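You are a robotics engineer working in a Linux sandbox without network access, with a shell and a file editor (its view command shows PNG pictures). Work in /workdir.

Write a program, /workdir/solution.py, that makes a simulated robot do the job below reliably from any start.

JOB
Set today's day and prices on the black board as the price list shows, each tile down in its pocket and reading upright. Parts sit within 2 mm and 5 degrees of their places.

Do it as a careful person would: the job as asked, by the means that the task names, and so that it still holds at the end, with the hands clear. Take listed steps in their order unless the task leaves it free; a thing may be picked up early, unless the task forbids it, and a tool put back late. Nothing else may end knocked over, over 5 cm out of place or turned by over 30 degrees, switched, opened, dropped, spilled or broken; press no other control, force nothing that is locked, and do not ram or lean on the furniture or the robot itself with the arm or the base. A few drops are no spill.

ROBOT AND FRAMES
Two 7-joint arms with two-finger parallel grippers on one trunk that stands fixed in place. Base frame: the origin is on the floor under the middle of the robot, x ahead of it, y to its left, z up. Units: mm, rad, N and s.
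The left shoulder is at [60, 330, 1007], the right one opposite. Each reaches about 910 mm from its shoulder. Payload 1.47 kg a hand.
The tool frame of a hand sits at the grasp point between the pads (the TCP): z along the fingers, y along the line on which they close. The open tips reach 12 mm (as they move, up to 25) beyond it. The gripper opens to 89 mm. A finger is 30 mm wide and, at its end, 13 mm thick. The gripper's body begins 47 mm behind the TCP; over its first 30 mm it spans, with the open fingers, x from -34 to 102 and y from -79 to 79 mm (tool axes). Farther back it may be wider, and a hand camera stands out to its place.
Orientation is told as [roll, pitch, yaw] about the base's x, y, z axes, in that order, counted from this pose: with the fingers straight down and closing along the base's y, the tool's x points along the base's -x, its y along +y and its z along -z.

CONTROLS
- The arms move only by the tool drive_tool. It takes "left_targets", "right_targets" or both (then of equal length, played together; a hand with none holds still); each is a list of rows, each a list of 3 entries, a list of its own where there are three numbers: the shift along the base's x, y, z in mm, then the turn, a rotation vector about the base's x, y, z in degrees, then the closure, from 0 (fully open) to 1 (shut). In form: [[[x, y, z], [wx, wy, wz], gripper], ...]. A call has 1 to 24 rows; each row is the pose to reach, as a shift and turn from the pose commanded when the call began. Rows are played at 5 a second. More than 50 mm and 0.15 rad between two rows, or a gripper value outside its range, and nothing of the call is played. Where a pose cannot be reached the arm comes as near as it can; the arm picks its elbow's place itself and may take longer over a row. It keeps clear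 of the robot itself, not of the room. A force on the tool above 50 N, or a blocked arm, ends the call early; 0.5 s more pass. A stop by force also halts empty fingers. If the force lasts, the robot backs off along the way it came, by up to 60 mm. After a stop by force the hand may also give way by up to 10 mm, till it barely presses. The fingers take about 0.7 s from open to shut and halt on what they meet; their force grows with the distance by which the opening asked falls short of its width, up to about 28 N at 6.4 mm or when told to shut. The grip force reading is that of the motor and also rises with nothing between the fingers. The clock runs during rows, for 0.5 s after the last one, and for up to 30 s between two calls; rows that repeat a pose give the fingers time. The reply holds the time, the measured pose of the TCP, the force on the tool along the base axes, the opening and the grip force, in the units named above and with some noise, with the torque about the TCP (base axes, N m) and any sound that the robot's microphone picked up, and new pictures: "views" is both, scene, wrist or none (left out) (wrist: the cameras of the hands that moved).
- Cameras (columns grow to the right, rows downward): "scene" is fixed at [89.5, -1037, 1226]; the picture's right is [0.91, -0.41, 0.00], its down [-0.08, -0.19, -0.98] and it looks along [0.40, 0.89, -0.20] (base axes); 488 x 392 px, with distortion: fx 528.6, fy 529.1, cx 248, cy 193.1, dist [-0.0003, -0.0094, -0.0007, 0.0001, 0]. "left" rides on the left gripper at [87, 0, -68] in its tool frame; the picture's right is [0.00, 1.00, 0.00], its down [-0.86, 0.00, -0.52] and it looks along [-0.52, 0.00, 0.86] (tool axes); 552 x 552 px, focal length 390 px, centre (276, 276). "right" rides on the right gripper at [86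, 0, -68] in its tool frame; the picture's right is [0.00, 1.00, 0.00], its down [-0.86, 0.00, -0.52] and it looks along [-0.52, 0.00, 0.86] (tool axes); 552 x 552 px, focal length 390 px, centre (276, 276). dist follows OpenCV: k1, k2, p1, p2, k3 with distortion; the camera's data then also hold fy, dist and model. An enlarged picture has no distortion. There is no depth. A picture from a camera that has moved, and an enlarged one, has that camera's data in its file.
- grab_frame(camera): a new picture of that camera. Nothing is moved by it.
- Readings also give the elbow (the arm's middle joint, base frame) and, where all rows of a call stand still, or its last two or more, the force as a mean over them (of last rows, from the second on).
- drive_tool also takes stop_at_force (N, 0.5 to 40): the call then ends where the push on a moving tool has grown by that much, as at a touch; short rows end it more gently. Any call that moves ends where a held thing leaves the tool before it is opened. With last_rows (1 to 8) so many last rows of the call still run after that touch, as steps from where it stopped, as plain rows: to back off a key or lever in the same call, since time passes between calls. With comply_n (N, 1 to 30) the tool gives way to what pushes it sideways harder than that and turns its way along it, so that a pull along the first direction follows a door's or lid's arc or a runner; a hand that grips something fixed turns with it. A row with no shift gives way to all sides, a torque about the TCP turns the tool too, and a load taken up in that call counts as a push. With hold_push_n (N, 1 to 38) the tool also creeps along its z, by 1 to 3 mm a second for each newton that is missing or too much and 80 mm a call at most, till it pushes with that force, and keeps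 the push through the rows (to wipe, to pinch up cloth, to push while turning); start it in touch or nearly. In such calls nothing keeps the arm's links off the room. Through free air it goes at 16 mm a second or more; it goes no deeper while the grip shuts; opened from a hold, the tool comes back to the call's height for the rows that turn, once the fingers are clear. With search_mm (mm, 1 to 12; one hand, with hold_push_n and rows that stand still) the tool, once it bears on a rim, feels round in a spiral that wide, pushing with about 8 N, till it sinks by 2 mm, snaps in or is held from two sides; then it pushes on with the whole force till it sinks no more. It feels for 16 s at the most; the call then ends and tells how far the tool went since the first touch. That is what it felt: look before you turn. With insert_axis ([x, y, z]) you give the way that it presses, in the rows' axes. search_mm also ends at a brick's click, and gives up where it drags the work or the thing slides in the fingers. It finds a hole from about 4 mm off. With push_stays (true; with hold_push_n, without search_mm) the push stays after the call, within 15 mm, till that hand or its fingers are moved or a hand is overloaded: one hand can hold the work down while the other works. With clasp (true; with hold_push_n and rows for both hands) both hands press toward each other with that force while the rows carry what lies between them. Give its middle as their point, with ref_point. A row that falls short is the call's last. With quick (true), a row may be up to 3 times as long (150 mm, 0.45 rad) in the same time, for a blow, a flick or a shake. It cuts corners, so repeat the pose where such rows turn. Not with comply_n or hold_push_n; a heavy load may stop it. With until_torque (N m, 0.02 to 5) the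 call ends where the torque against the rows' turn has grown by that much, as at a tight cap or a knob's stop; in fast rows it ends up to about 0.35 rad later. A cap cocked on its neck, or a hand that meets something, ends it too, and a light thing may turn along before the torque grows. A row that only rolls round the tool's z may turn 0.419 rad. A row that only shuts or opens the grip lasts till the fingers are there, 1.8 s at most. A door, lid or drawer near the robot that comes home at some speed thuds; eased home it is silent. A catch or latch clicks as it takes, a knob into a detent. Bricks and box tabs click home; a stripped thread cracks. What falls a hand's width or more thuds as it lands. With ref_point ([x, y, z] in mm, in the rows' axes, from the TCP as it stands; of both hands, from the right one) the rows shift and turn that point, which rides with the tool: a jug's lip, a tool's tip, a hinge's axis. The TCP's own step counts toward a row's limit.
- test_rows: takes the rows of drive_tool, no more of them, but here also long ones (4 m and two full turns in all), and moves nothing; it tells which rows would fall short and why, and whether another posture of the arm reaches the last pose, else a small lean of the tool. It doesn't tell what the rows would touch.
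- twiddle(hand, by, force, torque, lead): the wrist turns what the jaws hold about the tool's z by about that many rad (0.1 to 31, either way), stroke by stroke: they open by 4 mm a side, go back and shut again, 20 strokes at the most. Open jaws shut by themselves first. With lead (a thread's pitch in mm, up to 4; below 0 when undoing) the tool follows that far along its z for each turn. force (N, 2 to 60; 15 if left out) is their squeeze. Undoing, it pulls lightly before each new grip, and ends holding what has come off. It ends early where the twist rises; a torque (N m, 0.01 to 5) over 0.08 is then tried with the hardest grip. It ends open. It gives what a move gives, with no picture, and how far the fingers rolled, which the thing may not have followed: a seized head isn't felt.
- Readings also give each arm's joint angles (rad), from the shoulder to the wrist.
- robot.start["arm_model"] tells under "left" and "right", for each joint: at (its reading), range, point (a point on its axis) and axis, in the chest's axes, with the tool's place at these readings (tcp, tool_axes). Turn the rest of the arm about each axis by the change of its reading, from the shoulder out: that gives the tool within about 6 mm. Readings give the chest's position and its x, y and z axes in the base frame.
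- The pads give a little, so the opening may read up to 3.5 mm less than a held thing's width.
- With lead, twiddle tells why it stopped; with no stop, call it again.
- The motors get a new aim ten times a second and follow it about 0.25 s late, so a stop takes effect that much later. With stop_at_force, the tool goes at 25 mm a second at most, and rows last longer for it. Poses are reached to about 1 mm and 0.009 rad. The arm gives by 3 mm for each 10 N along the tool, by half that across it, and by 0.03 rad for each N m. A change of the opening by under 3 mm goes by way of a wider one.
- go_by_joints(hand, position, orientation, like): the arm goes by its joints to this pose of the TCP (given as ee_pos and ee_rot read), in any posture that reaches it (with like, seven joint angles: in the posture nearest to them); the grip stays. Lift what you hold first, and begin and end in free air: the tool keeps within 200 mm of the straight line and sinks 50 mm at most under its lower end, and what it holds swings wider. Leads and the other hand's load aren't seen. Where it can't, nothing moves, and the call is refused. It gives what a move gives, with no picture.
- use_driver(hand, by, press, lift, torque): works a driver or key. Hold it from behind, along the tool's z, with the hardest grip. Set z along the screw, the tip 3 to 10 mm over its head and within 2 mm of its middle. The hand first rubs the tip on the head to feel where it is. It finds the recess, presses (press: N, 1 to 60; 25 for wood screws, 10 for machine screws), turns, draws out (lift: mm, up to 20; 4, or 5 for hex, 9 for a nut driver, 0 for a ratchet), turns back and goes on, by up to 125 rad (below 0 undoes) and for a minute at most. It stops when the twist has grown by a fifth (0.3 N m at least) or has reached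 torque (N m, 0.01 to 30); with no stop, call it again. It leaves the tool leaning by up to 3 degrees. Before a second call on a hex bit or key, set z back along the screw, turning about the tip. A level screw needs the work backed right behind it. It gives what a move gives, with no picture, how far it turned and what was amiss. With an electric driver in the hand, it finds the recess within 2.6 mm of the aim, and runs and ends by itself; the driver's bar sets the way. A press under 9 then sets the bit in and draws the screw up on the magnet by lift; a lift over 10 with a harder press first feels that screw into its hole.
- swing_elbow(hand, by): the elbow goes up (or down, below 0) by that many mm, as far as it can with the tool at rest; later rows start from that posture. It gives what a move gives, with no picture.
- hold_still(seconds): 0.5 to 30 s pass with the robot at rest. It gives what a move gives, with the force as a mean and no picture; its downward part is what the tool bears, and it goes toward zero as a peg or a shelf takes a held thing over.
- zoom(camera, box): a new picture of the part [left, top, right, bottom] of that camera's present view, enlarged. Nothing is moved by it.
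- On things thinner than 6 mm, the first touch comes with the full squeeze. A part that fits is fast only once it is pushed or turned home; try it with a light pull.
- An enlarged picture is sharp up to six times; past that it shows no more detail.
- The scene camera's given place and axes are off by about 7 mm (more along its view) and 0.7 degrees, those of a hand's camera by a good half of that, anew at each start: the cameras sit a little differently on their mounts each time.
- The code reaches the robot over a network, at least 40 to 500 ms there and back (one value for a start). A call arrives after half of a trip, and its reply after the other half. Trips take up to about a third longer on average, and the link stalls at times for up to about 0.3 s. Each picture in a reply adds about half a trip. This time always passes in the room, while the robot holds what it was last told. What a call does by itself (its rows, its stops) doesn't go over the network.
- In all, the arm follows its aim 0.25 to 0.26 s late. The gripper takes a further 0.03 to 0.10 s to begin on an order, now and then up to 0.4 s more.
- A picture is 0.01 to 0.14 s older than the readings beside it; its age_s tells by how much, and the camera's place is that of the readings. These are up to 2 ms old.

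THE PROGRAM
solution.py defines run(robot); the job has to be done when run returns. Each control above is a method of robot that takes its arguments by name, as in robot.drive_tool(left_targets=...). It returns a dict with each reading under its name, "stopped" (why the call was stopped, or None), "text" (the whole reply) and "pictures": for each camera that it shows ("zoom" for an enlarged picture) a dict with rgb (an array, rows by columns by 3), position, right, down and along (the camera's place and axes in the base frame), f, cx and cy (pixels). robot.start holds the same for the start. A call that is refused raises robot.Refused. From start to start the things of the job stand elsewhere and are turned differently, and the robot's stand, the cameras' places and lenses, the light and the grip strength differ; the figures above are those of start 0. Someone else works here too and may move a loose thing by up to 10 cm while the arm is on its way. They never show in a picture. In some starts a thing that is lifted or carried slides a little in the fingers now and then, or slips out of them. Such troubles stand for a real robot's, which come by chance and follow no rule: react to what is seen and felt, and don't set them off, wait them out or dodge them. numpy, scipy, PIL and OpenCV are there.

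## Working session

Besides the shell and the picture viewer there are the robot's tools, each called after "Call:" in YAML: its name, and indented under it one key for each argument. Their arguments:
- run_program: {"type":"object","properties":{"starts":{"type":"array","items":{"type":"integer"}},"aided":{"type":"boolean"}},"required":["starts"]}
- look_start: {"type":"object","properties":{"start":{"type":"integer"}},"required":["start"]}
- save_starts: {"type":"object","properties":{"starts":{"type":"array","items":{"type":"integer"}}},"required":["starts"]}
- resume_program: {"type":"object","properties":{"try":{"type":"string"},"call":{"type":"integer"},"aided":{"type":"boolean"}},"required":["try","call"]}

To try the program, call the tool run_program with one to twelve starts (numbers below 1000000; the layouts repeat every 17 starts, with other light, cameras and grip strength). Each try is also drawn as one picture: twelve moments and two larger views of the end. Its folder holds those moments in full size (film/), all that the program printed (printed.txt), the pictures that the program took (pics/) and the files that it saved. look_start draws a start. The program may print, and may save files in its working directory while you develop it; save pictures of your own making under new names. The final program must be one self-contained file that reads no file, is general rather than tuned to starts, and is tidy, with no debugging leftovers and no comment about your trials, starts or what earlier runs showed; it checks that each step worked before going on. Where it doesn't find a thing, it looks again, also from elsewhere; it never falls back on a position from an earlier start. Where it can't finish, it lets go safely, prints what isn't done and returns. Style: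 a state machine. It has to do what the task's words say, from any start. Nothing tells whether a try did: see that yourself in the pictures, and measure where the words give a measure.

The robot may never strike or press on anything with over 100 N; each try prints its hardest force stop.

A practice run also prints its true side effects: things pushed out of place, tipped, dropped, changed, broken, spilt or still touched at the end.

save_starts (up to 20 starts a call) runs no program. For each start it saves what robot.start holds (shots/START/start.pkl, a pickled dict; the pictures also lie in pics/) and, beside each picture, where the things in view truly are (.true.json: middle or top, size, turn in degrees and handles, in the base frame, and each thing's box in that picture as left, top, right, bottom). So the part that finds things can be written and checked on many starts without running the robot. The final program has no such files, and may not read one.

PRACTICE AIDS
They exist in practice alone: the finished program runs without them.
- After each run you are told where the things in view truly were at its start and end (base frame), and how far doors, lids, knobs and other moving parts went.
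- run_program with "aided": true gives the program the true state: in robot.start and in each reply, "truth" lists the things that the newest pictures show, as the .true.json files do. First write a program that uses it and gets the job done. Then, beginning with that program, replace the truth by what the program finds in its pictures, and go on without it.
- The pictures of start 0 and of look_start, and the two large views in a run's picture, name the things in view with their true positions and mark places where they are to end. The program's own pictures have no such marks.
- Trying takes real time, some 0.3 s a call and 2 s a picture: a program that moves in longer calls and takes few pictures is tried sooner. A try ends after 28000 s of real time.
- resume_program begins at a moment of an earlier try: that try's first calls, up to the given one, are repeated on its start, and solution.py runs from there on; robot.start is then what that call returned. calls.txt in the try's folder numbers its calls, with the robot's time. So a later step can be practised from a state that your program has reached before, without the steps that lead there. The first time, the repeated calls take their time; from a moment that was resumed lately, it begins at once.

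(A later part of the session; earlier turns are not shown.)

```bash
cd /workdir; cat src/b_vision.py
```

```text
# ------------------------------------------------------------------------------ pictures

def grid(size, scale):
    """x and y of the pixel centres of a flat picture of that size, at scale px/mm."""
    columns, rows = (int(round(side * scale)) for side in size)
    return np.meshgrid((np.arange(columns) - (columns - 1) / 2) / scale,
                       ((rows - 1) / 2 - np.arange(rows)) / scale)


def rectangle(x, y, centre, size, soft):
    """Coverage of a rectangle whose edges are ramps of the width soft."""
    return (np.clip((size[0] / 2 - abs(x - centre[0])) / soft + 0.5, 0, 1)
            * np.clip((size[1] / 2 - abs(y - centre[1])) / soft + 0.5, 0, 1))


class View:
    """A hand camera's picture, with the parts that the robot's own hand hides."""

    def __init__(self, picture, arm):
        self.arm, self.tool = arm, arm.tool
        rgb = np.asarray(picture["rgb"], np.float32)
        self.green, self.white = np.ascontiguousarray(rgb[..., 1]), rgb.min(2)
        self.red = (rgb[..., 0] - rgb[..., 1]) / (rgb[..., 0] + rgb[..., 1] + 20)
        self.lens = np.array([[picture["f"], 0, picture["cx"] - 0.5],
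                              [0, picture["f"], picture["cy"] - 0.5], [0, 0, 1]])
        axes = np.column_stack([picture[name] for name in ("right", "down", "along")])
        self.given = frame(picture["position"])
        self.given[:3, :3] = Rotation.from_matrix(axes).as_matrix()
        self.clear = np.ones(rgb.shape[:2], np.float32)
        for box in finger_boxes(arm.opening):
            self.hide(self.tool, box)

    @property
    def camera(self):
        return nudged(self.given, self.arm.mount)

    def pixels(self, points):
        rays = local(self.camera, points) @ self.lens.T
        return rays[..., :2] / np.maximum(rays[..., 2:], 1.0)

    def on_plane(self, pixels, plane, mount=None):
        """Where the pixels' rays meet a plane, in that plane's x and y."""
        camera = relative(plane, self.camera if mount is None else nudged(self.given, mount))
        rays = np.column_stack([pixels, np.ones(len(pixels))]) @ np.linalg.inv(self.lens).T
        rays = rays @ camera[:3, :3].T
        return camera[:2, 3] - rays[:, :2] * camera[2, 3] / rays[:, 2:]

    def silhouette(self, matrix, box):
        """Mask of the pixels that a box covers."""
        corners = self.pixels(placed(matrix, list(itertools.product(*box))))
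        mask = np.zeros(self.clear.shape, np.uint8)
        hull = cv2.convexHull(np.clip(corners, -2e4, 2e4).round().astype(np.int32))
        return cv2.fillConvexPoly(mask, hull, 1) > 0

    def hide(self, matrix, box):
        self.clear[self.silhouette(matrix, box)] = 0

    def flat(self, layer, plane, size, scale):
        """The layer as it looks on a plane, seen square on."""
        columns, rows = (int(round(side * scale)) for side in size)
        to_plane = np.array([[1, 0, -(columns - 1) / 2], [0, -1, (rows - 1) / 2],
                             [0, 0, scale]])
        warp = self.lens @ relative(self.camera, plane)[:3, [0, 1, 3]] @ to_plane
        return cv2.warpPerspective(layer, warp, (columns, rows),
                                   flags=cv2.INTER_LINEAR | cv2.WARP_INVERSE_MAP)

    def sample(self, layer, points):
        """The layer at the points, NaN where they are hidden or outside the picture."""
        at = self.pixels(points).reshape(len(points), -1, 2).astype(np.float32)
        values = cv2.remap(layer, at, None, cv2.INTER_CUBIC)
        values[cv2.remap(self.clear, at, None, cv2.INTER_LINEAR) < 0.99] = np.nan
        return values.reshape(points.shape[:-1])

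    def count_visible(self, points):
        return int(np.isfinite(self.sample(self.green, points)).sum())

    def shows(self, matrix, kind):
        """Whether the print of such a tile would lie in clear view there, and near enough."""
        return bool(0 < self.grain(matrix) < 1.4 and
                    self.flat(self.clear, matrix, np.subtract(kind.size, 3), 0.5).min() > 0.99)

    def separation(self, a, b):
        """How far apart two frames appear, in mm across the line of sight."""
        return np.linalg.norm(self.pixels(a[:3, 3]) - self.pixels(b[:3, 3])) * self.grain(a)

    def confuses(self, a, b):
        """Whether two frames look the same in this view."""
        return self.separation(a, b) < 2.5 and abs(wrapped(yaw_of(a) - yaw_of(b))) < 4

    def grain(self, matrix):
        """The size of a pixel, in mm, at the frame's origin."""
        return local(self.camera, matrix[:3, 3])[2] / self.lens[0, 0]


# -------------------------------------------------------------- the board and the price list

def best_match(view, layers, templates, planes, size, scale):
    """Score and frame of the best place for the templates on any of the planes."""
    x, y = grid(size, scale)
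    best = (-1.0, None)
    layers = [cv2.GaussianBlur(layer * view.clear, (0, 0), 1.2) for layer in layers]
    for plane in planes:
        score = 0
        for layer, template in zip(layers, templates):
            flat = view.flat(layer, plane, size, scale)
            flat[::2, ::2] += 0.05       # keeps blank areas from matching by chance
            score += cv2.matchTemplate(flat, template.astype(np.float32), cv2.TM_CCOEFF_NORMED)
        row, column = np.unravel_index(score.argmax(), score.shape)
        if score[row, column] / len(layers) > best[0]:
            height, width = templates[0].shape
            patch = np.s_[row:row + height, column:column + width]
            best = (score[row, column] / len(layers),
                    plane @ frame((x[patch].mean(), y[patch].mean(), 0)))
    return best


def band_template(x, y):
    return rectangle(x, y, (0, (BOARD_SIZE[1] - BAND_HEIGHT) / 2), (BOARD_SIZE[0], BAND_HEIGHT), 4)


def spot_board(view, height):
    """A rough frame of the board, from its red band and its pocket outlines."""
    x, y = grid(np.add(BOARD_SIZE, 10), 0.4)
    outlines = sum(rectangle(x, y, place, np.add(kind.size, 6), 4)
                   - rectangle(x, y, place, np.add(kind.size, -1), 4) for *place, kind in POCKETS)
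    thin = cv2.morphologyEx(view.white, cv2.MORPH_TOPHAT, np.ones((5, 5)))
    layers = np.clip(thin / 40, 0, 1), np.clip(view.red * 3, 0, 1)
    middle = view.on_plane(view.lens[None, :2, 2], frame((0, 0, height)))[0]
    planes = [frame((*middle, height), yaw) for yaw in range(0, 360, 3)]
    return best_match(view, layers, (outlines, band_template(x, y)), planes, (900, 900), 0.4)[1]


def spot_list(view, board):
    """A rough frame of the list's picture, which leans on the counter behind the board."""
    x, y = (axis / LIST_SCALE for axis in grid(np.multiply(BOARD_SIZE, LIST_SCALE), 0.4))
    cells = sum(rectangle(x, y, place, kind.size, 4) for *place, kind in POCKETS)
    layers = view.green / 255, np.clip(view.red * 3, 0, 1)
    foot = board[:3, 3] - (0, 0, BOARD_THICKNESS)
    planes = [frame(foot + (behind, 0, 0), yaw, roll=LIST_SLOPE) @ frame((0, LIST_BELOW, 0))
              for behind in range(100, 340, 12) for yaw in range(-114, -65, 6)]
    return best_match(view, layers, (cells, band_template(x, y)), planes, (900, 330), 0.4)[1]


def spot_tray(view, counter):
    """Score and frame of the best match for a tray's rim in the view."""
    x, y = grid(np.add(TRAY_SIZE, 24), 0.5)
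    rim = (rectangle(x, y, (0, 0), np.add(TRAY_SIZE, 2), 2)
           - rectangle(x, y, (0, 0), np.subtract(TRAY_SIZE, 12), 2))
    edges = gaussian_gradient_magnitude(np.log(view.green + 10), 0.8)
    level = frame((0, 0, counter + TRAY_RIM))
    middle = view.on_plane(view.lens[None, :2, 2], level)[0]
    planes = [level @ frame((*middle, 0), yaw) for yaw in range(0, 180, 2)]
    return best_match(view, [np.clip(edges * 30, 0, 1)], [rim], planes, (560, 560), 0.5)


def outline(pockets, excess, scale=1.0):
    """Points along the sides of the pockets, with their outward normals."""
    points, normals = [], []
    for *place, kind in pockets:
        for normal in np.array([(1, 0), (-1, 0), (0, 1), (0, -1)]):
            for share in np.linspace(-0.38, 0.38, 5):
                points.append(place + np.add(kind.size, excess) * (normal / 2 + share * normal[::-1]))
                normals.append(normal)
    return np.array(points) * scale, np.array(normals, float)


def trace(view, plane, points, normals, reach, ridge):
    """Search across an outline for a light line (ridge) or for a light-to-dark edge.

    Returns the indices of the points where one was found, and its pixels there."""
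    step, blur = 0.1, max(0.6, 0.9 * view.grain(plane))
    rim = int(2.5 * blur / step)
    across = np.arange(-round(reach / step) - rim, round(reach / step) + rim + 1) * step
    strips = (points[:, None, None] + across[:, None, None] * normals[:, None, None]
              + np.linspace(-2, 2, 5)[:, None] * normals[:, None, None, ::-1])
    profile = view.sample(view.white if ridge else view.green, placed(plane, strips)).mean(2)
    order = 2 if ridge else 1
    response = -gaussian_filter1d(profile, blur / step, 1, order, truncate=2.5 + ridge)
    response = np.nan_to_num(response[:, rim:-rim]) * (blur / step) ** order
    peak = response.argmax(1)
    found = np.flatnonzero((response.max(1) > 5) & (peak > 0) & (peak < response.shape[1] - 1))
    on_line = points + across[rim + peak, None] * normals
    return found, view.pixels(placed(plane, on_line[found]))


def fit_outline(views, plane, lines, freedoms, reaches, ridge=True, calibrate=()):
    """Fit a printed outline to the views, and with it the camera mounts of those arms.

    Returns the frame, the share of the visible outline that fits, and its point count."""
    points, normals = lines
    doubt = np.array([4, 4, 4, 0.5, 0.5, 0.5])      # of a camera's mount as it is given
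    count = len(freedoms)
    for reach in reaches:
        traced = [(view, *trace(view, plane, points, normals, reach, ridge)) for view in views]
        if sum(len(found) for _, found, _ in traced) < 6:
            return plane, 0.0, 0

        def misfit(values):
            mounts = dict(zip(calibrate, values[count:].reshape(-1, 6)))
            moved = nudged(plane, values[:count] @ freedoms)
            gaps = [((view.on_plane(pixels, moved, mounts.get(view.arm)) - points[found])
                     * normals[found]).sum(1) for view, found, pixels in traced]
            return np.concatenate([*gaps, 0.02 * values[:count],
                                   *(0.2 * mount / doubt for mount in mounts.values())])

        first = np.concatenate([np.zeros(count), *(arm.mount for arm in calibrate)])
        fit = least_squares(misfit, first, loss="soft_l1", f_scale=0.05 + 0.08 * reach, max_nfev=40)
        plane = nudged(plane, fit.x[:count] @ freedoms)
        for arm, mount in zip(calibrate, fit.x[count:].reshape(-1, 6)):
            arm.mount = mount
    good = int((abs(fit.fun[:-len(first)]) < 0.6).sum())
    visible = sum(view.count_visible(placed(plane, points)) for view in views)
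    return plane, good / max(visible, 1), good


class Lettering:
    """The board's own print, by which it is found again when it has been pushed."""

    SCALE = 2.0     # px/mm

    def __init__(self, views, board):
        flats = [np.ma.masked_array(*self.flatten(view, board, BOARD_SIZE)) for view in views]
        x, y = grid(BOARD_SIZE, self.SCALE)
        repeating = (x > -25) & ((y < 62) | (x > 42))       # the pockets all look alike
        self.points, self.looks = self.marks(np.ma.median(flats, 0).filled(0), repeating)

    def flatten(self, view, board, size):
        """The board's plane seen square on, and which part of that is hidden."""
        flat, clear = (view.flat(layer, board, size, self.SCALE)
                       for layer in (view.green, view.clear))
        return flat, clear < 0.99

    def marks(self, flat, hidden):
        """The places of a flat picture's distinctive marks, and their descriptors."""
        keys, looks = cv2.SIFT_create().detectAndCompute(flat.astype(np.uint8), np.uint8(~hidden))
        pixels = np.reshape([key.pt for key in keys], (-1, 2)) + 0.5
        return (pixels - np.divide(flat.shape[::-1], 2)) * (1, -1) / self.SCALE, looks

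    def locate(self, view, board):
        """How far the view shows the print from its place, and the board's frame by it.

        Returns None if too little of the print is in sight."""
        points, looks = self.marks(*self.flatten(view, board, np.add(BOARD_SIZE, 260)))
        matches = cv2.BFMatcher().knnMatch(looks, self.looks, k=2) if len(points) else []
        pairs = np.unique([[*self.points[best.trainIdx], *points[best.queryIdx]]
                           for best, second in matches if best.distance < 0.8 * second.distance],
                          axis=0)
        if len(pairs) < 16:
            return None
        warp, agree = cv2.estimateAffinePartial2D(pairs[:, :2].copy(), pairs[:, 2:].copy(),
                                                  ransacReprojThreshold=1.0)
        if agree.sum() < 16 or abs(np.hypot(*warp[0, :2]) - 1) > 0.025:
            return None
        was, now = np.split(pairs[agree.ravel() > 0], 2, axis=1)
        turn = yaw_of(warp)
        return (np.linalg.norm(now - was, axis=1).mean(),
                board @ frame((*now.mean(0), 0), turn) @ frame((*-was.mean(0), 0)))


# ---------------------------------------------------------------------------------- tiles

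FACE_SCALE = 2.5        # px/mm of the face templates
FACE_MARGIN = 4.4       # the rounded rim of a tile, both sides together, is left out
SAME_FACE = 0.08        # unexplained share up to which a tile is taken to show a listed face
STILL_THERE = 0.3       # ... up to which a known tile is taken to be where it was
ANY_TILE = 0.6          # ... up to which a thing with a red bar is taken for a tile


def ink_at(view, matrix, size, zoom=1.0):
    """The dark strokes on a face, with shadow and glare evened out."""
    flat = view.flat(view.green, matrix, size * zoom, FACE_SCALE / zoom)
    paper = cv2.morphologyEx(np.pad(flat, 20, "edge"), cv2.MORPH_CLOSE,
                             np.ones((21, 21), np.uint8))[20:-20, 20:-20]
    ink = (paper - flat) / (paper + 0.1 * paper.max() + 1)
    contrast = cv2.blur(cv2.dilate(ink, np.ones((25, 25), np.uint8)), (13, 13))
    return ink / (np.maximum(contrast, 0.3 * contrast.max()) + 1e-3)


class Face:
    """The print of a tile, as the list pictures it: ink from 0 (paper) to 1."""

    def __init__(self, view, cell, kind):
        self.kind = kind
        self.size = np.subtract(kind.size, FACE_MARGIN)
        self.x, self.y = grid(self.size, FACE_SCALE)
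        length, thickness, bar_y = kind.bar
        self.lettered = self.y > bar_y + thickness / 2 + 1.5
        self.bar = rectangle(self.x, self.y, (0, bar_y), (length, thickness), 0.9)
        ink = ink_at(view, cell, self.size, kind.listed)
        paper, dark = np.percentile(ink, (40, 95))
        self.ink = np.clip((ink - paper) / max(dark - paper, 0.01), 0, 1) * self.lettered + self.bar

    def likeness(self, other):
        if other.kind != self.kind:
            return 0.0
        a, b = (gaussian_filter(face.ink, 1.5)[self.lettered] for face in (self, other))
        return float(np.corrcoef(a, b)[0, 1])

    @lru_cache(maxsize=None)
    def blurred(self, blur):
        """An orthonormal basis for the print in any focus near that one, and its gradient."""
        ink, down, right, *curved = (
            gaussian_filter(self.ink, blur * FACE_SCALE, order, mode="nearest").ravel()
            for order in ((0, 0), (1, 0), (0, 1), (0, 2), (2, 0), (1, 1)))
        basis = np.linalg.qr(np.column_stack([np.ones_like(ink), ink, *curved]))[0]
        return basis, np.column_stack([right, -down]) * FACE_SCALE / np.linalg.norm(ink - ink.mean())

    def misfit(self, view, matrix, blur):
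        """What the print leaves unexplained there; its squares sum to 1 if it explains nothing."""
        ink = cv2.GaussianBlur(ink_at(view, matrix, self.size), (0, 0), blur * FACE_SCALE,
                               borderType=cv2.BORDER_REPLICATE).ravel()
        ink = ink - ink.mean()
        if ink @ self.ink.ravel() <= 0:
            return np.full(len(ink), len(ink) ** -0.5)
        basis, _ = self.blurred(round(float(np.hypot(blur, 0.5 * view.grain(matrix))), 1))
        return (ink - basis @ (basis.T @ ink)) / np.linalg.norm(ink)

    def align(self, view, matrix, freedoms, doubts, blurs=(1.6, 0.6)):
        """Fit the face's frame to a view.  Returns the unexplained share and the frame."""
        points = np.column_stack([self.x.ravel(), self.y.ravel(), np.zeros(self.x.size)])
        rays = points - local(matrix, view.camera[:3, 3])
        moves = freedoms[:, None, :3] + np.cross(np.radians(freedoms[:, None, 3:]), points)
        drifts = moves[..., :2] - moves[..., 2:] * rays[:, :2] / rays[:, 2:]
        values = np.zeros(len(freedoms))
        for blur in blurs:
            basis, gradient = self.blurred(round(float(np.hypot(blur, 0.5 * view.grain(matrix))), 1))
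            slopes = (drifts * gradient).sum(2).T
            slopes -= basis @ (basis.T @ slopes)
            for _ in range(15):
                gaps = self.misfit(view, nudged(matrix, values @ freedoms), blur)
                prior = np.diag((gaps @ gaps + 1e-3) / 100 / np.square(doubts))
                change = -np.linalg.solve(slopes.T @ slopes + prior, slopes.T @ gaps + prior @ values)
                values += change
                if abs(change).max() < 0.05:
                    break
        return float(gaps @ gaps), nudged(matrix, values @ freedoms)


@dataclass(eq=False)
class Tile:
    frame: np.ndarray
    kind: Kind
    face: Face              # the listed face that it shows, None if it shows none of them
    misfit: float
    grain: float            # pixel size of the view that it was measured in
    missed: int = 0         # views in a row that should have shown it and did not
    failed: set = field(default_factory=set)    # grips that did not work where it lies

    @property
    def bar(self):
        return self.frame @ frame((0, self.kind.bar[2], 0))

    @property
    def points(self):
        return placed(self.frame, tile_points(self.kind))

    def allows(self, grip):
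        """Whether neither that grip nor one with the fingers in the same places has failed."""
        return not {grip[:4], grip.footing} & self.failed

    def update(self, sighting):
        if flat_distance(self.frame, sighting.frame) > 8:
            self.failed = set()
        self.frame, self.kind, self.face = sighting.frame, sighting.kind, sighting.face
        self.misfit, self.grain = sighting.misfit, sighting.grain


def underlines(view, plane):
    """Middle, direction and length of each short red bar, taken to lie in that plane."""
    thin = cv2.morphologyEx(cv2.GaussianBlur(view.red, (0, 0), 0.7), cv2.MORPH_TOPHAT,
                            np.ones((25, 25)))
    red = (np.minimum(thin, view.red) > 0.13) & (view.clear > 0)
    count, labels, stats, _ = cv2.connectedComponentsWithStats(red.astype(np.uint8))
    for label in range(1, count):
        if not 12 < stats[label, cv2.CC_STAT_AREA] < 6000:
            continue
        rows, columns = np.nonzero(labels == label)
        points = view.on_plane(np.column_stack([columns, rows]), plane)
        spread, axes = np.linalg.eigh(np.cov(points.T))
        thickness, length = np.sqrt(12 * abs(spread))
        if 14 < length < 60 and thickness < 0.33 * length:
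            yield points.mean(0), np.degrees(np.arctan2(axes[1, 1], axes[0, 1])), length


def sight(view, pairs):
    """The tile that results from the best of these pairs of a face and a guessed frame."""
    fits = [(*face.align(view, guess, FREE, (8, 8, 12, 2, 2, 10)), face) for face, guess in pairs]
    misfit, matrix, face = min(fits, key=lambda fit: fit[0])
    return Tile(matrix, face.kind, face if misfit < SAME_FACE else None, misfit, view.grain(matrix))


def spot_tiles(view, faces, height, expected):
    """The face-up tiles in a view: the expected ones where they lie, others by their bars."""
    tiles = []
    for tile in expected:
        if tile.face:
            new = sight(view, [(tile.face, tile.frame)])
            if new.face or (new.misfit < STILL_THERE and view.confuses(new.frame, tile.frame)):
                tiles.append(new if new.face else tile)
    level = frame((0, 0, height))
    for middle, direction, length in underlines(view, level):
        bar = level @ frame((*middle, 0), direction)
        if any(view.separation(tile.bar, bar) < 7 for tile in tiles):
            continue
        kind = min((DIGIT, DAY), key=lambda kind: abs(np.log(length / kind.bar[0])))
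        guesses = [bar @ frame(yaw=turn) @ frame((0, -kind.bar[2], 0)) for turn in (0, 180)]
        guesses = [guess for guess in guesses if view.shows(guess, kind)]
        pairs = [(face, guess) for face in faces if face.kind == kind for guess in guesses]
        if not pairs:
            continue
        pairs.sort(key=lambda pair: np.square(pair[0].misfit(view, pair[1], 1.6)).sum())
        tile = sight(view, pairs[:3])
        if tile.face is None:
            face = pairs[0][0]
            tile.frame = max(guesses, key=lambda guess: ink_at(view, guess, face.size)[face.lettered].sum())
        if abs(tile.frame[2, 3] - height) < 45 and (tile.face or len(guesses) == 2 and tile.misfit < ANY_TILE):
            tiles.append(tile)
    return tiles
```

```bash
cd /workdir; cat src/c_arm.py
```

```text
# ---------------------------------------------------------------------------------- arms

class Dropped(Exception):
    """The tile has left the fingers."""


class Stuck(Exception):
    """A hand could not get to where it was sent."""


class Arm:
    """One arm: its reach, its latest readings and its motions."""

    ROW_MM, ROW_DEGREES = 36.0, 7.0

    def __init__(self, robot, name):
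        self.robot, self.name = robot, name
        self.side = 1 if name == "left" else -1
        model = robot.start["arm_model"][name]
        points, last_axis = np.array(model["point"]), np.array(model["axis"][6])
        hand = np.array(model["tcp"]) - points[4]
        self.shoulder = robot.start["chest position"] + points[0] @ robot.start["chest axes"]
        self.upper, self.fore = np.linalg.norm(np.diff(points[[0, 3, 4]], axis=0), axis=1)
        self.kink = np.arccos(abs((points[4] - points[3]) @ model["axis"][4]) / self.fore)
        self.hand_length = abs(hand @ last_axis)
        self.wrist_offset = np.linalg.norm(np.cross(hand, last_axis))
        self.spin = -np.sign(hand @ last_axis)
        self.swing = model["axis"][0][2]
        self.mount = np.zeros(6)        # correction of the camera's place on the hand
        self.closure = 0.0
        self.holding = False
        self.stopped = None             # why the last motion was stopped, if it was
        self.read(robot.start)
        self.aim = self.tool            # the commanded frame, as far as it is known

    def read(self, reply):
        self.position, self.orientation, self.opening, self.joints = (
            reply[f"{self.name}_{key}"] for key in ("ee_pos", "ee_rot", "grip_width", "joint angles"))
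        roll, pitch, yaw = np.degrees(self.orientation)
        self.tool = frame(self.position, yaw, pitch, roll) @ FINGERS_DOWN

    @property
    def pose(self):
        return Pose.of(self.aim)

    def bearing(self, x, y):
        return np.degrees(np.arctan2(y - self.shoulder[1], x - self.shoulder[0]))

    def turn(self, pose):
        """The wrist's turn; its stops lie at 0 and 360, with the camera toward the shoulder."""
        return (pose.heading - self.bearing(pose.x, pose.y)) % 360

    def posture(self, pose):
        """The reach to spare and the bend of the wrist, with the elbow above the arm."""
        heading, lean = np.radians(pose[3:])
        along = -np.array([np.sin(lean) * np.cos(heading), np.sin(lean) * np.sin(heading),
                           np.cos(lean)])
        flange = pose[:3] - self.hand_length * along - self.shoulder
        across = flange - (flange @ along) * along
        wrist = flange - self.wrist_offset * across / np.linalg.norm(across)
        reach = np.linalg.norm(wrist)
        cosine = (self.fore ** 2 + reach ** 2 - self.upper ** 2) / (2 * self.fore * reach)
        forearm = np.arcsin(wrist[2] / reach) - np.arccos(min(cosine, 1.0)) - self.kink
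        fingers = np.arctan2(along[2], along[:2] @ wrist[:2] / np.hypot(*wrist[:2]))
        return self.upper + self.fore - reach, np.degrees(forearm - fingers)

    def effort(self, pose):
        """A cost that grows near the limits of the arm and is infinite beyond them."""
        spare, bend = self.posture(pose)
        from_stop = 180 - abs(self.turn(pose) - 180)
        if spare < 4 or bend < 3 or from_stop < 8:
            return np.inf
        return ((max(0.0, 30 - spare) / 14) ** 2 + (max(0.0, 18 - bend) / 8) ** 2
                + (max(0.0, 25 - from_stop) / 14) ** 2)

    def path(self, goals, start=None):
        """Poses, one row apart, through the goals; the wrist keeps between its stops."""
        turn = self.turn(start or self.pose)
        if start is None:
            start, by_joint = self.pose, 180 + self.spin * np.degrees(self.joints[6])
            turn = by_joint + wrapped(turn - by_joint)
        poses, here = [], np.array(start._replace(heading=turn))
        for goal in goals:
            there = np.array(goal._replace(heading=self.turn(goal)))
            line = np.linspace(here, there, 41)
            line[:, 3] += self.bearing(line[:, 0], line[:, 1])
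            steps = np.diff(line, axis=0)
            rows = 40 * max(np.linalg.norm(steps[:, :3], axis=1).max() / self.ROW_MM,
                            np.linalg.norm(steps[:, 3:], axis=1).max() / self.ROW_DEGREES)
            pace = np.cumsum([0.4, *np.ones(int(np.ceil(rows))), 0.4])
            for share in pace / pace[-1]:
                x, y, z, turn, lean = here + share * (there - here)
                poses.append(Pose(x, y, z, turn + self.bearing(x, y), lean))
            here = there
        return poses

    def rows(self, poses):
        rows, last = [], np.zeros(3)
        for tool in (pose.tool for pose in poses):
            turn = Rotation.from_matrix(tool[:3, :3] @ self.aim[:3, :3].T).as_rotvec(degrees=True)
            long_way = turn * (1 - 360 / max(np.linalg.norm(turn), 1e-6))
            last = min(turn, long_way, key=lambda vector: np.linalg.norm(vector - last))
            rows.append([(tool[:3, 3] - self.aim[:3, 3]).tolist(), last.tolist(), self.closure])
        return {f"{self.name}_targets": rows}

    def can_follow(self, poses):
        """Ask the controller whether it could drive through these poses."""
        picks = np.unique(np.linspace(0, len(poses) - 1, 24).round().astype(int))
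        try:
            reply = self.robot.test_rows(**self.rows([poses[index] for index in picks]))
        except self.robot.Refused:
            return True
        return "would fall short" not in reply["text"]

    def play(self, poses, **options):
        """Drive through the poses.  Returns False if the arm was stopped or fell short."""
        for first in range(0, len(poses), 24):
            part = poses[first:first + 24]
            reply = self.robot.drive_tool(**self.rows(part), **options)
            self.stopped = reply["stopped"]
            self.read(reply)
            error = relative(part[-1].tool, self.tool)
            miss = np.linalg.norm(error[:3, 3])
            arrived = not self.stopped and "out of reach" not in reply["text"] and miss < 10
            self.aim = self.tool
            if arrived and miss < 2:        # mostly the scatter of the joints
                turn = Rotation.from_matrix(error[:3, :3]).as_rotvec(degrees=True)
                self.aim = nudged(part[-1].tool, 0.3 * np.concatenate([error[:3, 3], turn]))
            self.check_hold()
            if not arrived:
                return False
        return True

    def check_hold(self):
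        if self.holding and "left the tool" in (self.stopped or ""):
            self.read(self.robot.hold_still(seconds=0.6))
        if self.holding and self.opening < DIGIT.size[0] - 6:
            self.holding = False
            raise Dropped("the tile slipped out of the fingers")

    def drive(self, *goals):
        if not self.play(self.path(goals)):
            raise Stuck(f"the {self.name} hand did not get to {np.round(goals[-1])}")

    def rise(self, by):
        """Go straight up, as far as the arm can."""
        self.play(self.path([self.pose.raised(by)]))

    def lower(self, goal, slow, force=4):
        """Go over the goal and down, slowly over the last mm.  Returns True if it touched."""
        height = max(self.pose.z - goal.z, 1.0)
        slow = min(slow, height)
        heights = [*np.linspace(height, slow, 2 + int((height - slow) / 12))[1:],
                   *np.linspace(slow, 0, 2 + min(int(slow / 1.1), 12))[1:]]
        poses = self.path([goal.raised(height)]) + [goal.raised(up) for up in heights]
        if not self.play(poses, stop_at_force=force) and not self.stopped:
            raise Stuck(f"the {self.name} hand did not get down to {np.round(goal)}")
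        return bool(self.stopped)

    @property
    def twist(self):
        """How far the joints are wound up from the posture with the elbow above the arm."""
        flipped = self.joints[5] < -0.1 or abs(self.joints[4]) > 1.6
        return np.pi if flipped else abs(self.joints[2])

    def untwist(self):
        """Take the posture with the elbow above the arm, at the same pose."""
        first, bend, last = np.radians([self.swing * self.bearing(*self.position[:2]),
                                        self.posture(self.pose)[1],
                                        self.spin * (self.turn(self.pose) - 180)]).tolist()
        like = [first, 0.0, 0.0, self.joints[3], 0.0, bend, last]
        with suppress(self.robot.Refused):
            self.read(self.robot.go_by_joints(hand=self.name, position=list(self.position),
                                              orientation=list(self.orientation), like=like))
            self.aim = self.tool

    def feel_in(self, radius):
        """Bearing on a rim, feel round for the hole and push into it."""
        self.play([self.pose] * 3, hold_push_n=6, search_mm=radius, insert_axis=[0, 0, -1])

    def set_opening(self, opening):
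        """Choose the opening that the fingers take during the next motion."""
        self.closure = float(np.clip(1 - opening / FULL_OPENING, 0, 1))

    def work_fingers(self, opening):
        self.holding = False
        self.set_opening(opening)
        self.play([self.pose] * 4)

    def look(self, box=None):
        """A new picture from the hand's camera, or of a part of its view."""
        reply = (self.robot.grab_frame(camera=self.name) if box is None
                 else self.robot.zoom(camera=self.name, box=[float(edge) for edge in box]))
        return View(reply["pictures"][self.name if box is None else "zoom"], self)
```

```bash
cd /workdir; cat src/d_room.py
```

```text
# --------------------------------------------------------------------- what is known so far

CAMERA_AT = np.array([87.0, 0.0, -68.0])        # in the tool frame
CAMERA_ALONG = np.array([-0.52, 0.0, 0.855])
LOOK_HEIGHT = 50.0      # from where a tile is looked at, above the pose that grips it
CARRY_HEIGHT = 24.0     # of a carried tile's underside above the board


def view_pose(point, heading, lean, distance):
    """The pose at which the hand's camera looks at the point from that distance."""
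    ahead = placed(Pose(0, 0, 0, heading, lean).tool, CAMERA_AT + distance * CAMERA_ALONG)
    return Pose(*(point - ahead), heading, lean)


class Room:
    """The board, the list, the trays and the tiles, as last seen."""

    def __init__(self):
        self.board = self.sheet = None      # frames of the board and of the list's picture
        self.lettering = None
        self.wanted = []                    # the listed face for each pocket
        self.trays, self.tiles = [], []
        self.rims = []                      # every sighting of a tray, with its score

    @property
    def counter(self):
        return self.board[2, 3] - BOARD_THICKNESS

    def seat(self, pocket):
        """The frame of a tile that sits in that pocket."""
        return self.board @ frame((*POCKETS[pocket][:2], TILE_THICKNESS - POCKET_DEPTH))

    def on_pocket(self, pocket):
        """The tiles that lie in or across that pocket."""
        half = np.divide(POCKETS[pocket][2].size, 2) + 3
        return [tile for tile in self.tiles
                if (abs(local(self.seat(pocket), tile.points)[:, :2]) < half).all(1).any()]

    def sits_in(self, tile, pocket):
        offset = relative(self.seat(pocket), tile.frame)
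        return (tile.face is self.wanted[pocket] and np.hypot(*offset[:2, 3]) < 3
                and abs(offset[2, 3]) < 2.5 and abs(yaw_of(offset)) < 4 and tilt_of(offset) < 5)

    def open_pockets(self):
        return [pocket for pocket in range(len(POCKETS))
                if not any(self.sits_in(tile, pocket) for tile in self.tiles)]

    def loose_tiles(self):
        return [tile for tile in self.tiles
                if not any(self.sits_in(tile, pocket) for pocket in range(len(POCKETS)))]

    def over_board(self, matrix):
        return within(self.board, BOARD_SIZE, matrix)

    def track_board(self, view):
        """Follow the board, with the tiles on it.  Returns whether the view shows where it is."""
        view.hide(self.sheet, LIST_BOX)
        found = self.lettering.locate(view, self.board)
        if found and found[0] > max(2.5, 4 * view.grain(self.board)):
            dbg(self, f"BOARD MOVED {found[0]:.1f} {desc(relative(self.board, found[1]))}")  # DEV
            for tile in self.tiles:
                if self.over_board(tile.frame):
                    tile.frame = found[1] @ relative(self.board, tile.frame)
            self.board = found[1]
        return found is not None

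    def blocks(self, skip):
        """Top frame and size of everything low that stands on the counter."""
        blocks = [(tile.frame, tile.kind.size) for tile in self.tiles if tile is not skip]
        for tray in self.trays:
            x, y = np.subtract(TRAY_SIZE, RIM_WIDTH) / 2
            blocks.append((tray @ frame((0, 0, TRAY_FLOOR - TRAY_RIM)), TRAY_SIZE))
            for side in (-1, 1):
                blocks.append((tray @ frame((side * x, 0, 0)), (RIM_WIDTH, TRAY_SIZE[1])))
                blocks.append((tray @ frame((0, side * y, 0)), (TRAY_SIZE[0], RIM_WIDTH)))
        return blocks + [(self.board, BOARD_SIZE)]

    def low_gap(self, points, skip=None):
        """The least distance from the points to the counter and the low things on it."""
        gap = points[:, 2].min() - self.counter
        points = points[points[:, 2] < self.counter + 70]
        if len(points):
            middle = points.mean(0)
            radius = np.linalg.norm(points - middle, axis=1).max()
            for top, size in self.blocks(skip):
                if np.linalg.norm(top[:3, 3] - middle) < radius + np.hypot(*size) / 2 + 20:
                    near = local(top, points)
                    beside = (abs(near[:, :2]) - np.divide(size, 2)).max(1)
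                    gap = min(gap, np.maximum(beside, near[:, 2]).min())
        return gap

    def high_gap(self, points, tcp):
        """The least distance to the list, and to the unmapped clutter that flanks it."""
        if self.sheet is None:
            return np.inf
        x, y, z = local(self.sheet, points).T
        to_list = np.maximum.reduce([abs(x) - LIST_WIDTH / 2, z,
                                     points[:, 2] - placed(self.sheet, (0, LIST_ABOVE))[2]])
        foot = frame(placed(self.sheet, (0, -LIST_BELOW)), yaw_of(self.sheet))
        _, behind, above = local(foot, points).T
        limit = max(80.0, local(foot, tcp)[1] + 65)
        return min(to_list.min(), np.maximum(limit - behind, above - 200).min())

    def gaps(self, pose, opening, skip=None, load=()):
        """Clearance of the hand and its load from the low things and from the high ones."""
        fingers, body = (placed(pose.tool, part) for part in hand_points(round(opening)))
        points = np.vstack([fingers, placed(pose.tool, np.reshape(load, (-1, 3)))])
        return (min(self.low_gap(points, skip), self.low_gap(body, skip) - 4),
                self.high_gap(np.vstack([points, body]), pose[:3]))

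    def is_free(self, arm, pose, load=()):
        """Whether the hand may pass through that pose, with its fingers at any opening."""
        if arm.posture(pose)[0] < 2:
            return False
        if self.board is None:
            return True
        low, high = self.gaps(pose, 40 if len(load) else 60, load=load)
        return low > 3 and high > 8

    def route(self, arm, goal, load=(), start=None):
        """Goals that lead the hand there: straight on, or turning over open counter.

        A way on which the wrist stays bent is preferred, as a straight one may flip."""
        here = start or arm.pose
        routes = [[goal]]
        if self.board is not None:
            top, x = max(here.z, goal.z), self.board[0, 3] - 50
            for z, y in itertools.product((top, top + 40),
                                          np.linspace((here.y + goal.y) / 2, arm.shoulder[1], 3)):
                ends = [Pose(x, y, z, arm.turn(end) + arm.bearing(x, y), np.clip(end.lean, -20, 20))
                        for end in (here, goal)]
                routes += [[ends[0], goal], [ends[1], goal], [*ends, goal]]
        enough = min(13, arm.posture(here)[1], arm.posture(goal)[1]) - 1
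        best = (-np.inf, None)
        for goals in routes:
            poses = arm.path(goals, start)
            bend = min(arm.posture(pose)[1] for pose in poses)
            if bend > best[0] and all(self.is_free(arm, pose, load) for pose in poses[1:-1]):
                best = (bend, goals)
                if bend > enough:
                    break
        return best[1]

    def supports(self, matrix, kind):
        """The heights at which the face of a tile that lies flat there can be."""
        if self.over_board(matrix):
            corners = placed(matrix, tile_points(kind))
            sunk = any((abs(local(self.seat(index), corners)[:, :2])
                        < np.divide(pocket[2].size, 2) + 3).all()
                       for index, pocket in enumerate(POCKETS))
            heights = [BOARD_THICKNESS] + [BOARD_THICKNESS - POCKET_DEPTH] * sunk
        else:
            heights = [TRAY_FLOOR * any(within(tray, TRAY_SIZE, matrix) for tray in self.trays)]
        return self.counter + TILE_THICKNESS + np.array(heights)

    def grounded(self, view, tile):
        """A sighted tile's frame, moved along the line of sight onto what it lies on.

        A tile that leans, or lies on something unknown, stays where it was seen."""
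        if tilt_of(tile.frame) > 5.5:
            return tile.frame
        eye, seen, yaw = view.camera[:3, 3], tile.frame[:3, 3], yaw_of(tile.frame)
        heights = self.counter + TILE_THICKNESS + np.array(
            [0, TRAY_FLOOR, BOARD_THICKNESS - POCKET_DEPTH, BOARD_THICKNESS])
        doubt = 1.5 + 6 * tile.grain if tile.face else np.inf
        for height in sorted(heights, key=lambda height: abs(height - seen[2])):
            flat = frame(eye + (seen - eye) * (height - eye[2]) / (seen[2] - eye[2]), yaw)
            if (abs(height - seen[2]) < doubt
                    and np.isclose(height, self.supports(flat, tile.kind)).any()):
                return flat
        return frame(seen, yaw)

    def absorb_tray(self, view):
        self.rims.append(spot_tray(view, self.counter))
        dbg(self, f"tray {self.rims[-1][0]:.2f} {desc(self.rims[-1][1])}")  # DEV
        self.trays = []
        for score, tray in sorted(self.rims, key=lambda rim: -rim[0]):
            if score > 0.36 and all(flat_distance(tray, other) > 240
                                    for other in (self.board, *self.trays)):
                self.trays.append(tray)

    def identify(self, view, new):
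        """The known tile that a sighting is of, or None."""
        for tile in sorted(self.tiles, key=lambda tile: flat_distance(tile.frame, new.frame)):
            unread = tile.face is None or new.face is None
            if (flat_distance(tile.frame, new.frame) < 20
                    or unread and view.separation(tile.bar, new.bar) < 8):
                return tile
        return None

    def absorb(self, view):
        """Bring the board and the tiles up to date with a view.  Returns the tiles in it."""
        self.track_board(view)
        expected = [tile for tile in self.tiles if view.shows(tile.frame, tile.kind)]
        shown = []
        for new in spot_tiles(view, dict.fromkeys(self.wanted), self.counter + 22, expected):
            if new in expected:
                shown.append(new)
                continue
            new.frame = self.grounded(view, new)
            known = self.identify(view, new)
            if known is None:
                self.tiles.append(new)
                shown.append(new)
            elif new.face or not known.face:
                if (new.grain < 1.2 * known.grain or new.face is not known.face
                        or not view.confuses(known.frame, new.frame)):
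                    known.update(new)
                shown.append(known)
        for tile in expected + shown:
            tile.missed = 0 if tile in shown else tile.missed + 1
        self.tiles = [tile for tile in self.tiles if tile.missed < 3]
        return shown


# ------------------------------------------------------------------------------ planning

# How far the finger tips reach down a tile's sides, and what each depth costs.
SEAT_DEPTHS = {10.0: 0.0, 8.5: 1.5}
FETCH_DEPTHS = {13.0: 0.0, 8.5: 1.5, 5.0: 6.0}
SEAT_SLACK = 3.6                    # how far the fingers may open between seated tiles
SEAT_LEANS = range(-20, 36, 5)
FETCH_LEANS = range(-20, 66, 5)


@lru_cache(maxsize=None)
def gripping_tool(angle, lean, depth, width):
    """The tool's frame, in a tile's frame, that centres the pads on the tile's sides."""
    x, z = np.meshgrid(np.linspace(-15, 15, 61), tip_depth(width) - np.linspace(0, 30, 61))
    sin, cos = np.sin(np.radians(lean)), np.cos(np.radians(lean))
    along, up = x * cos + z * sin, x * sin - z * cos
    top = up.min() + depth
    return frame(yaw=angle) @ Pose(along[up < top].mean(), 0, -top, 0, lean).tool


class Grip(NamedTuple):
    """A way to hold a tile."""
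    arm: Arm
    kind: Kind
    angle: int          # the hand's heading from the tile's own; square at multiples of 90
    lean: float
    depth: float
    slack: float = SEAT_SLACK

    @property
    def width(self):
        angle = np.radians(self.angle)
        return round(float(np.abs([np.sin(angle), np.cos(angle)]) @ self.kind.size))

    @property
    def footing(self):
        """Grips that share this put the finger tips in the same places."""
        return self.angle % 180, self.depth

    def tool(self, tile_frame):
        return tile_frame @ gripping_tool(*self[2:5], self.width)

    def pose(self, tile_frame):
        return Pose.of(self.tool(tile_frame))

    def roll(self, tile_frame):
        """How far a leaning tile has to turn to come square between level pads."""
        return np.degrees(np.arcsin(abs(self.tool(tile_frame)[2, 1])))

    def effort(self, tile_frame):
        pose = self.pose(tile_frame)
        return max(self.arm.effort(pose), self.arm.effort(pose.raised(LOOK_HEIGHT)))

    def turning(self, a, b):
        """The cost of turning the wrist to carry the tile from one frame to the other."""
        return abs(self.arm.turn(self.pose(a)) - self.arm.turn(self.pose(b))) / 200


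def between_pads(in_hand, grip):
    """A tile's frame in the tool frame, centred and squared up as the closed pads do it."""
    pitch = np.degrees(np.arctan2(in_hand[0, 2], -in_hand[2, 2]))
    return (frame((in_hand[0, 3], 0, in_hand[2, 3]), pitch=-pitch) @ FINGERS_DOWN
            @ frame(yaw=-grip.angle))


class Move(NamedTuple):
    """One carry of a tile: into a pocket or, with pocket None, to a spot for a new grip."""
    tile: Tile
    grip: Grip
    place: np.ndarray       # where it is to lie, in the board's frame
    pocket: int = None


class Planner:
    """Chooses the next tile, the hand, the grip and, where needed, a stop on the way."""

    def __init__(self, room, arms):
        self.room, self.arms = room, arms

    def cost(self, grip, tile_frame, tile):
        """What it costs to hold the tile there with that grip and to open the fingers."""
        effort = grip.effort(tile_frame)
        if effort == np.inf:
            return np.inf
        low, high = self.room.gaps(grip.pose(tile_frame), grip.width + grip.slack, skip=tile)
        if low < 0.3 or high < 12:
            return np.inf
        return (effort + 0.4 * max(0.0, 2 - low) + (max(0.0, 30 - high) / 15) ** 2
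                + (grip.roll(tile_frame) / 6) ** 2)

    def grips(self, kind, leans, depth, skews=(0,)):
        for arm, side, skew, lean in itertools.product(self.arms, range(0, 360, 90), skews, leans):
            yield (lean / (18 if lean > 0 else 12)) ** 2, Grip(arm, kind, side + skew, lean, depth)

    def pick_up(self, tile, grip):
        """The cost of picking the tile up, and the grip with the opening that suits."""
        if tile.allows(grip):
            for slack, extra in ((12.0, 0.0), (7.0, 0.7), (SEAT_SLACK, 2.5)):
                cost = self.cost(grip._replace(slack=slack), tile.frame, tile)
                if cost < np.inf:
                    return cost + extra, grip._replace(slack=slack)
        return np.inf, grip

    def seatings(self, tile, pocket):
        """The grips with which the tile can go into the pocket, with their costs."""
        costs = [(bias + self.cost(grip, self.room.seat(pocket), tile), grip)
                 for bias, grip in self.grips(tile.kind, SEAT_LEANS, max(SEAT_DEPTHS))]
        return [(cost, grip) for cost, grip in costs if cost < np.inf]

    def direct(self, tile, pocket):
        """The cost of taking the tile to the pocket with one grip, and that move."""
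        seat = self.room.seat(pocket)
        options = [(np.inf, None)]
        for cost, seating in self.seatings(tile, pocket):
            for depth, extra in SEAT_DEPTHS.items():
                more, grip = self.pick_up(tile, seating._replace(depth=depth))
                if more < np.inf:
                    options.append((cost + extra + more + grip.turning(tile.frame, seat),
                                    Move(tile, grip, relative(self.room.board, seat), pocket)))
                    break
        return min(options, key=lambda option: option[0])

    def spots(self, tile):
        """Frames for the tile on the free, flat part of the board."""
        others = [other for other in self.room.tiles if other is not tile]
        for place in BLANK_SPOTS:
            spot = self.room.board @ frame((*place, TILE_THICKNESS))
            if all(flat_distance(spot, other.frame) > 64 for other in others):
                yield from (spot @ frame(yaw=yaw) for yaw in range(0, 360, 15))

    def fetches(self, tile):
        """The grips with which the tile can be taken; skew ones only where no square one fits."""
        for skews in ((0,), (-10, 10), (-20, 20), (-32, 32, 45)):
            found = []
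            for depth, extra in FETCH_DEPTHS.items():
                for bias, grip in self.grips(tile.kind, FETCH_LEANS, depth, skews):
                    cost, grip = self.pick_up(tile, grip)
                    found += [(cost + extra + bias / 2, grip)] * int(cost < np.inf)
            if found:
                break
        return found

    def via_spot(self, tile, pocket=None):
        """The first of two moves: to a spot from which a new grip reaches the pocket."""
        legs = [(self.fetches(tile), tile.frame)]
        if pocket is not None:
            legs.append((self.seatings(tile, pocket), self.room.seat(pocket)))
        options = []
        for spot in self.spots(tile):
            chosen = [min(((cost + grip.effort(spot) + grip.turning(spot, end), grip)
                           for cost, grip in choices),
                          key=lambda leg: leg[0], default=(np.inf, None)) for choices, end in legs]
            options.append((sum(cost for cost, _ in chosen), spot, [grip for _, grip in chosen]))
        for cost, spot, grips in sorted(options, key=lambda option: option[0]):
            if cost < np.inf and all(self.cost(grip._replace(slack=12.0), spot, tile) < np.inf
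                                     for grip in grips):
                return Move(tile, grips[0], relative(self.room.board, spot))
        return None

    def moves(self, busy_arm):
        """The possible moves, the most urgent first; None stands for one that is not."""
        room, loose = self.room, self.room.loose_tiles()
        pairs = [(tile, pocket) for pocket in room.open_pockets() for tile in loose
                 if tile.face is room.wanted[pocket] and set(room.on_pocket(pocket)) <= {tile}]
        direct = sorted((option for option in itertools.starmap(self.direct, pairs) if option[1]),
                        key=lambda option: option[0] + 2 * (option[1].grip.arm is not busy_arm))
        level = [(cost, move) for cost, move in direct if tilt_of(move.tile.frame) < 1]
        yield from (move for _, move in level if room.over_board(move.tile.frame))
        for tile in loose:
            if any(tile in room.on_pocket(pocket) for pocket in range(len(POCKETS))):
                yield self.via_spot(tile, dict(pairs).get(tile))
        yield from (move for cost, move in level if cost < 6)
        yield from itertools.starmap(self.via_spot, pairs)
        yield from (move for _, move in direct)

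    def next_move(self, busy_arm):
        return next(filter(None, self.moves(busy_arm)), None)
```

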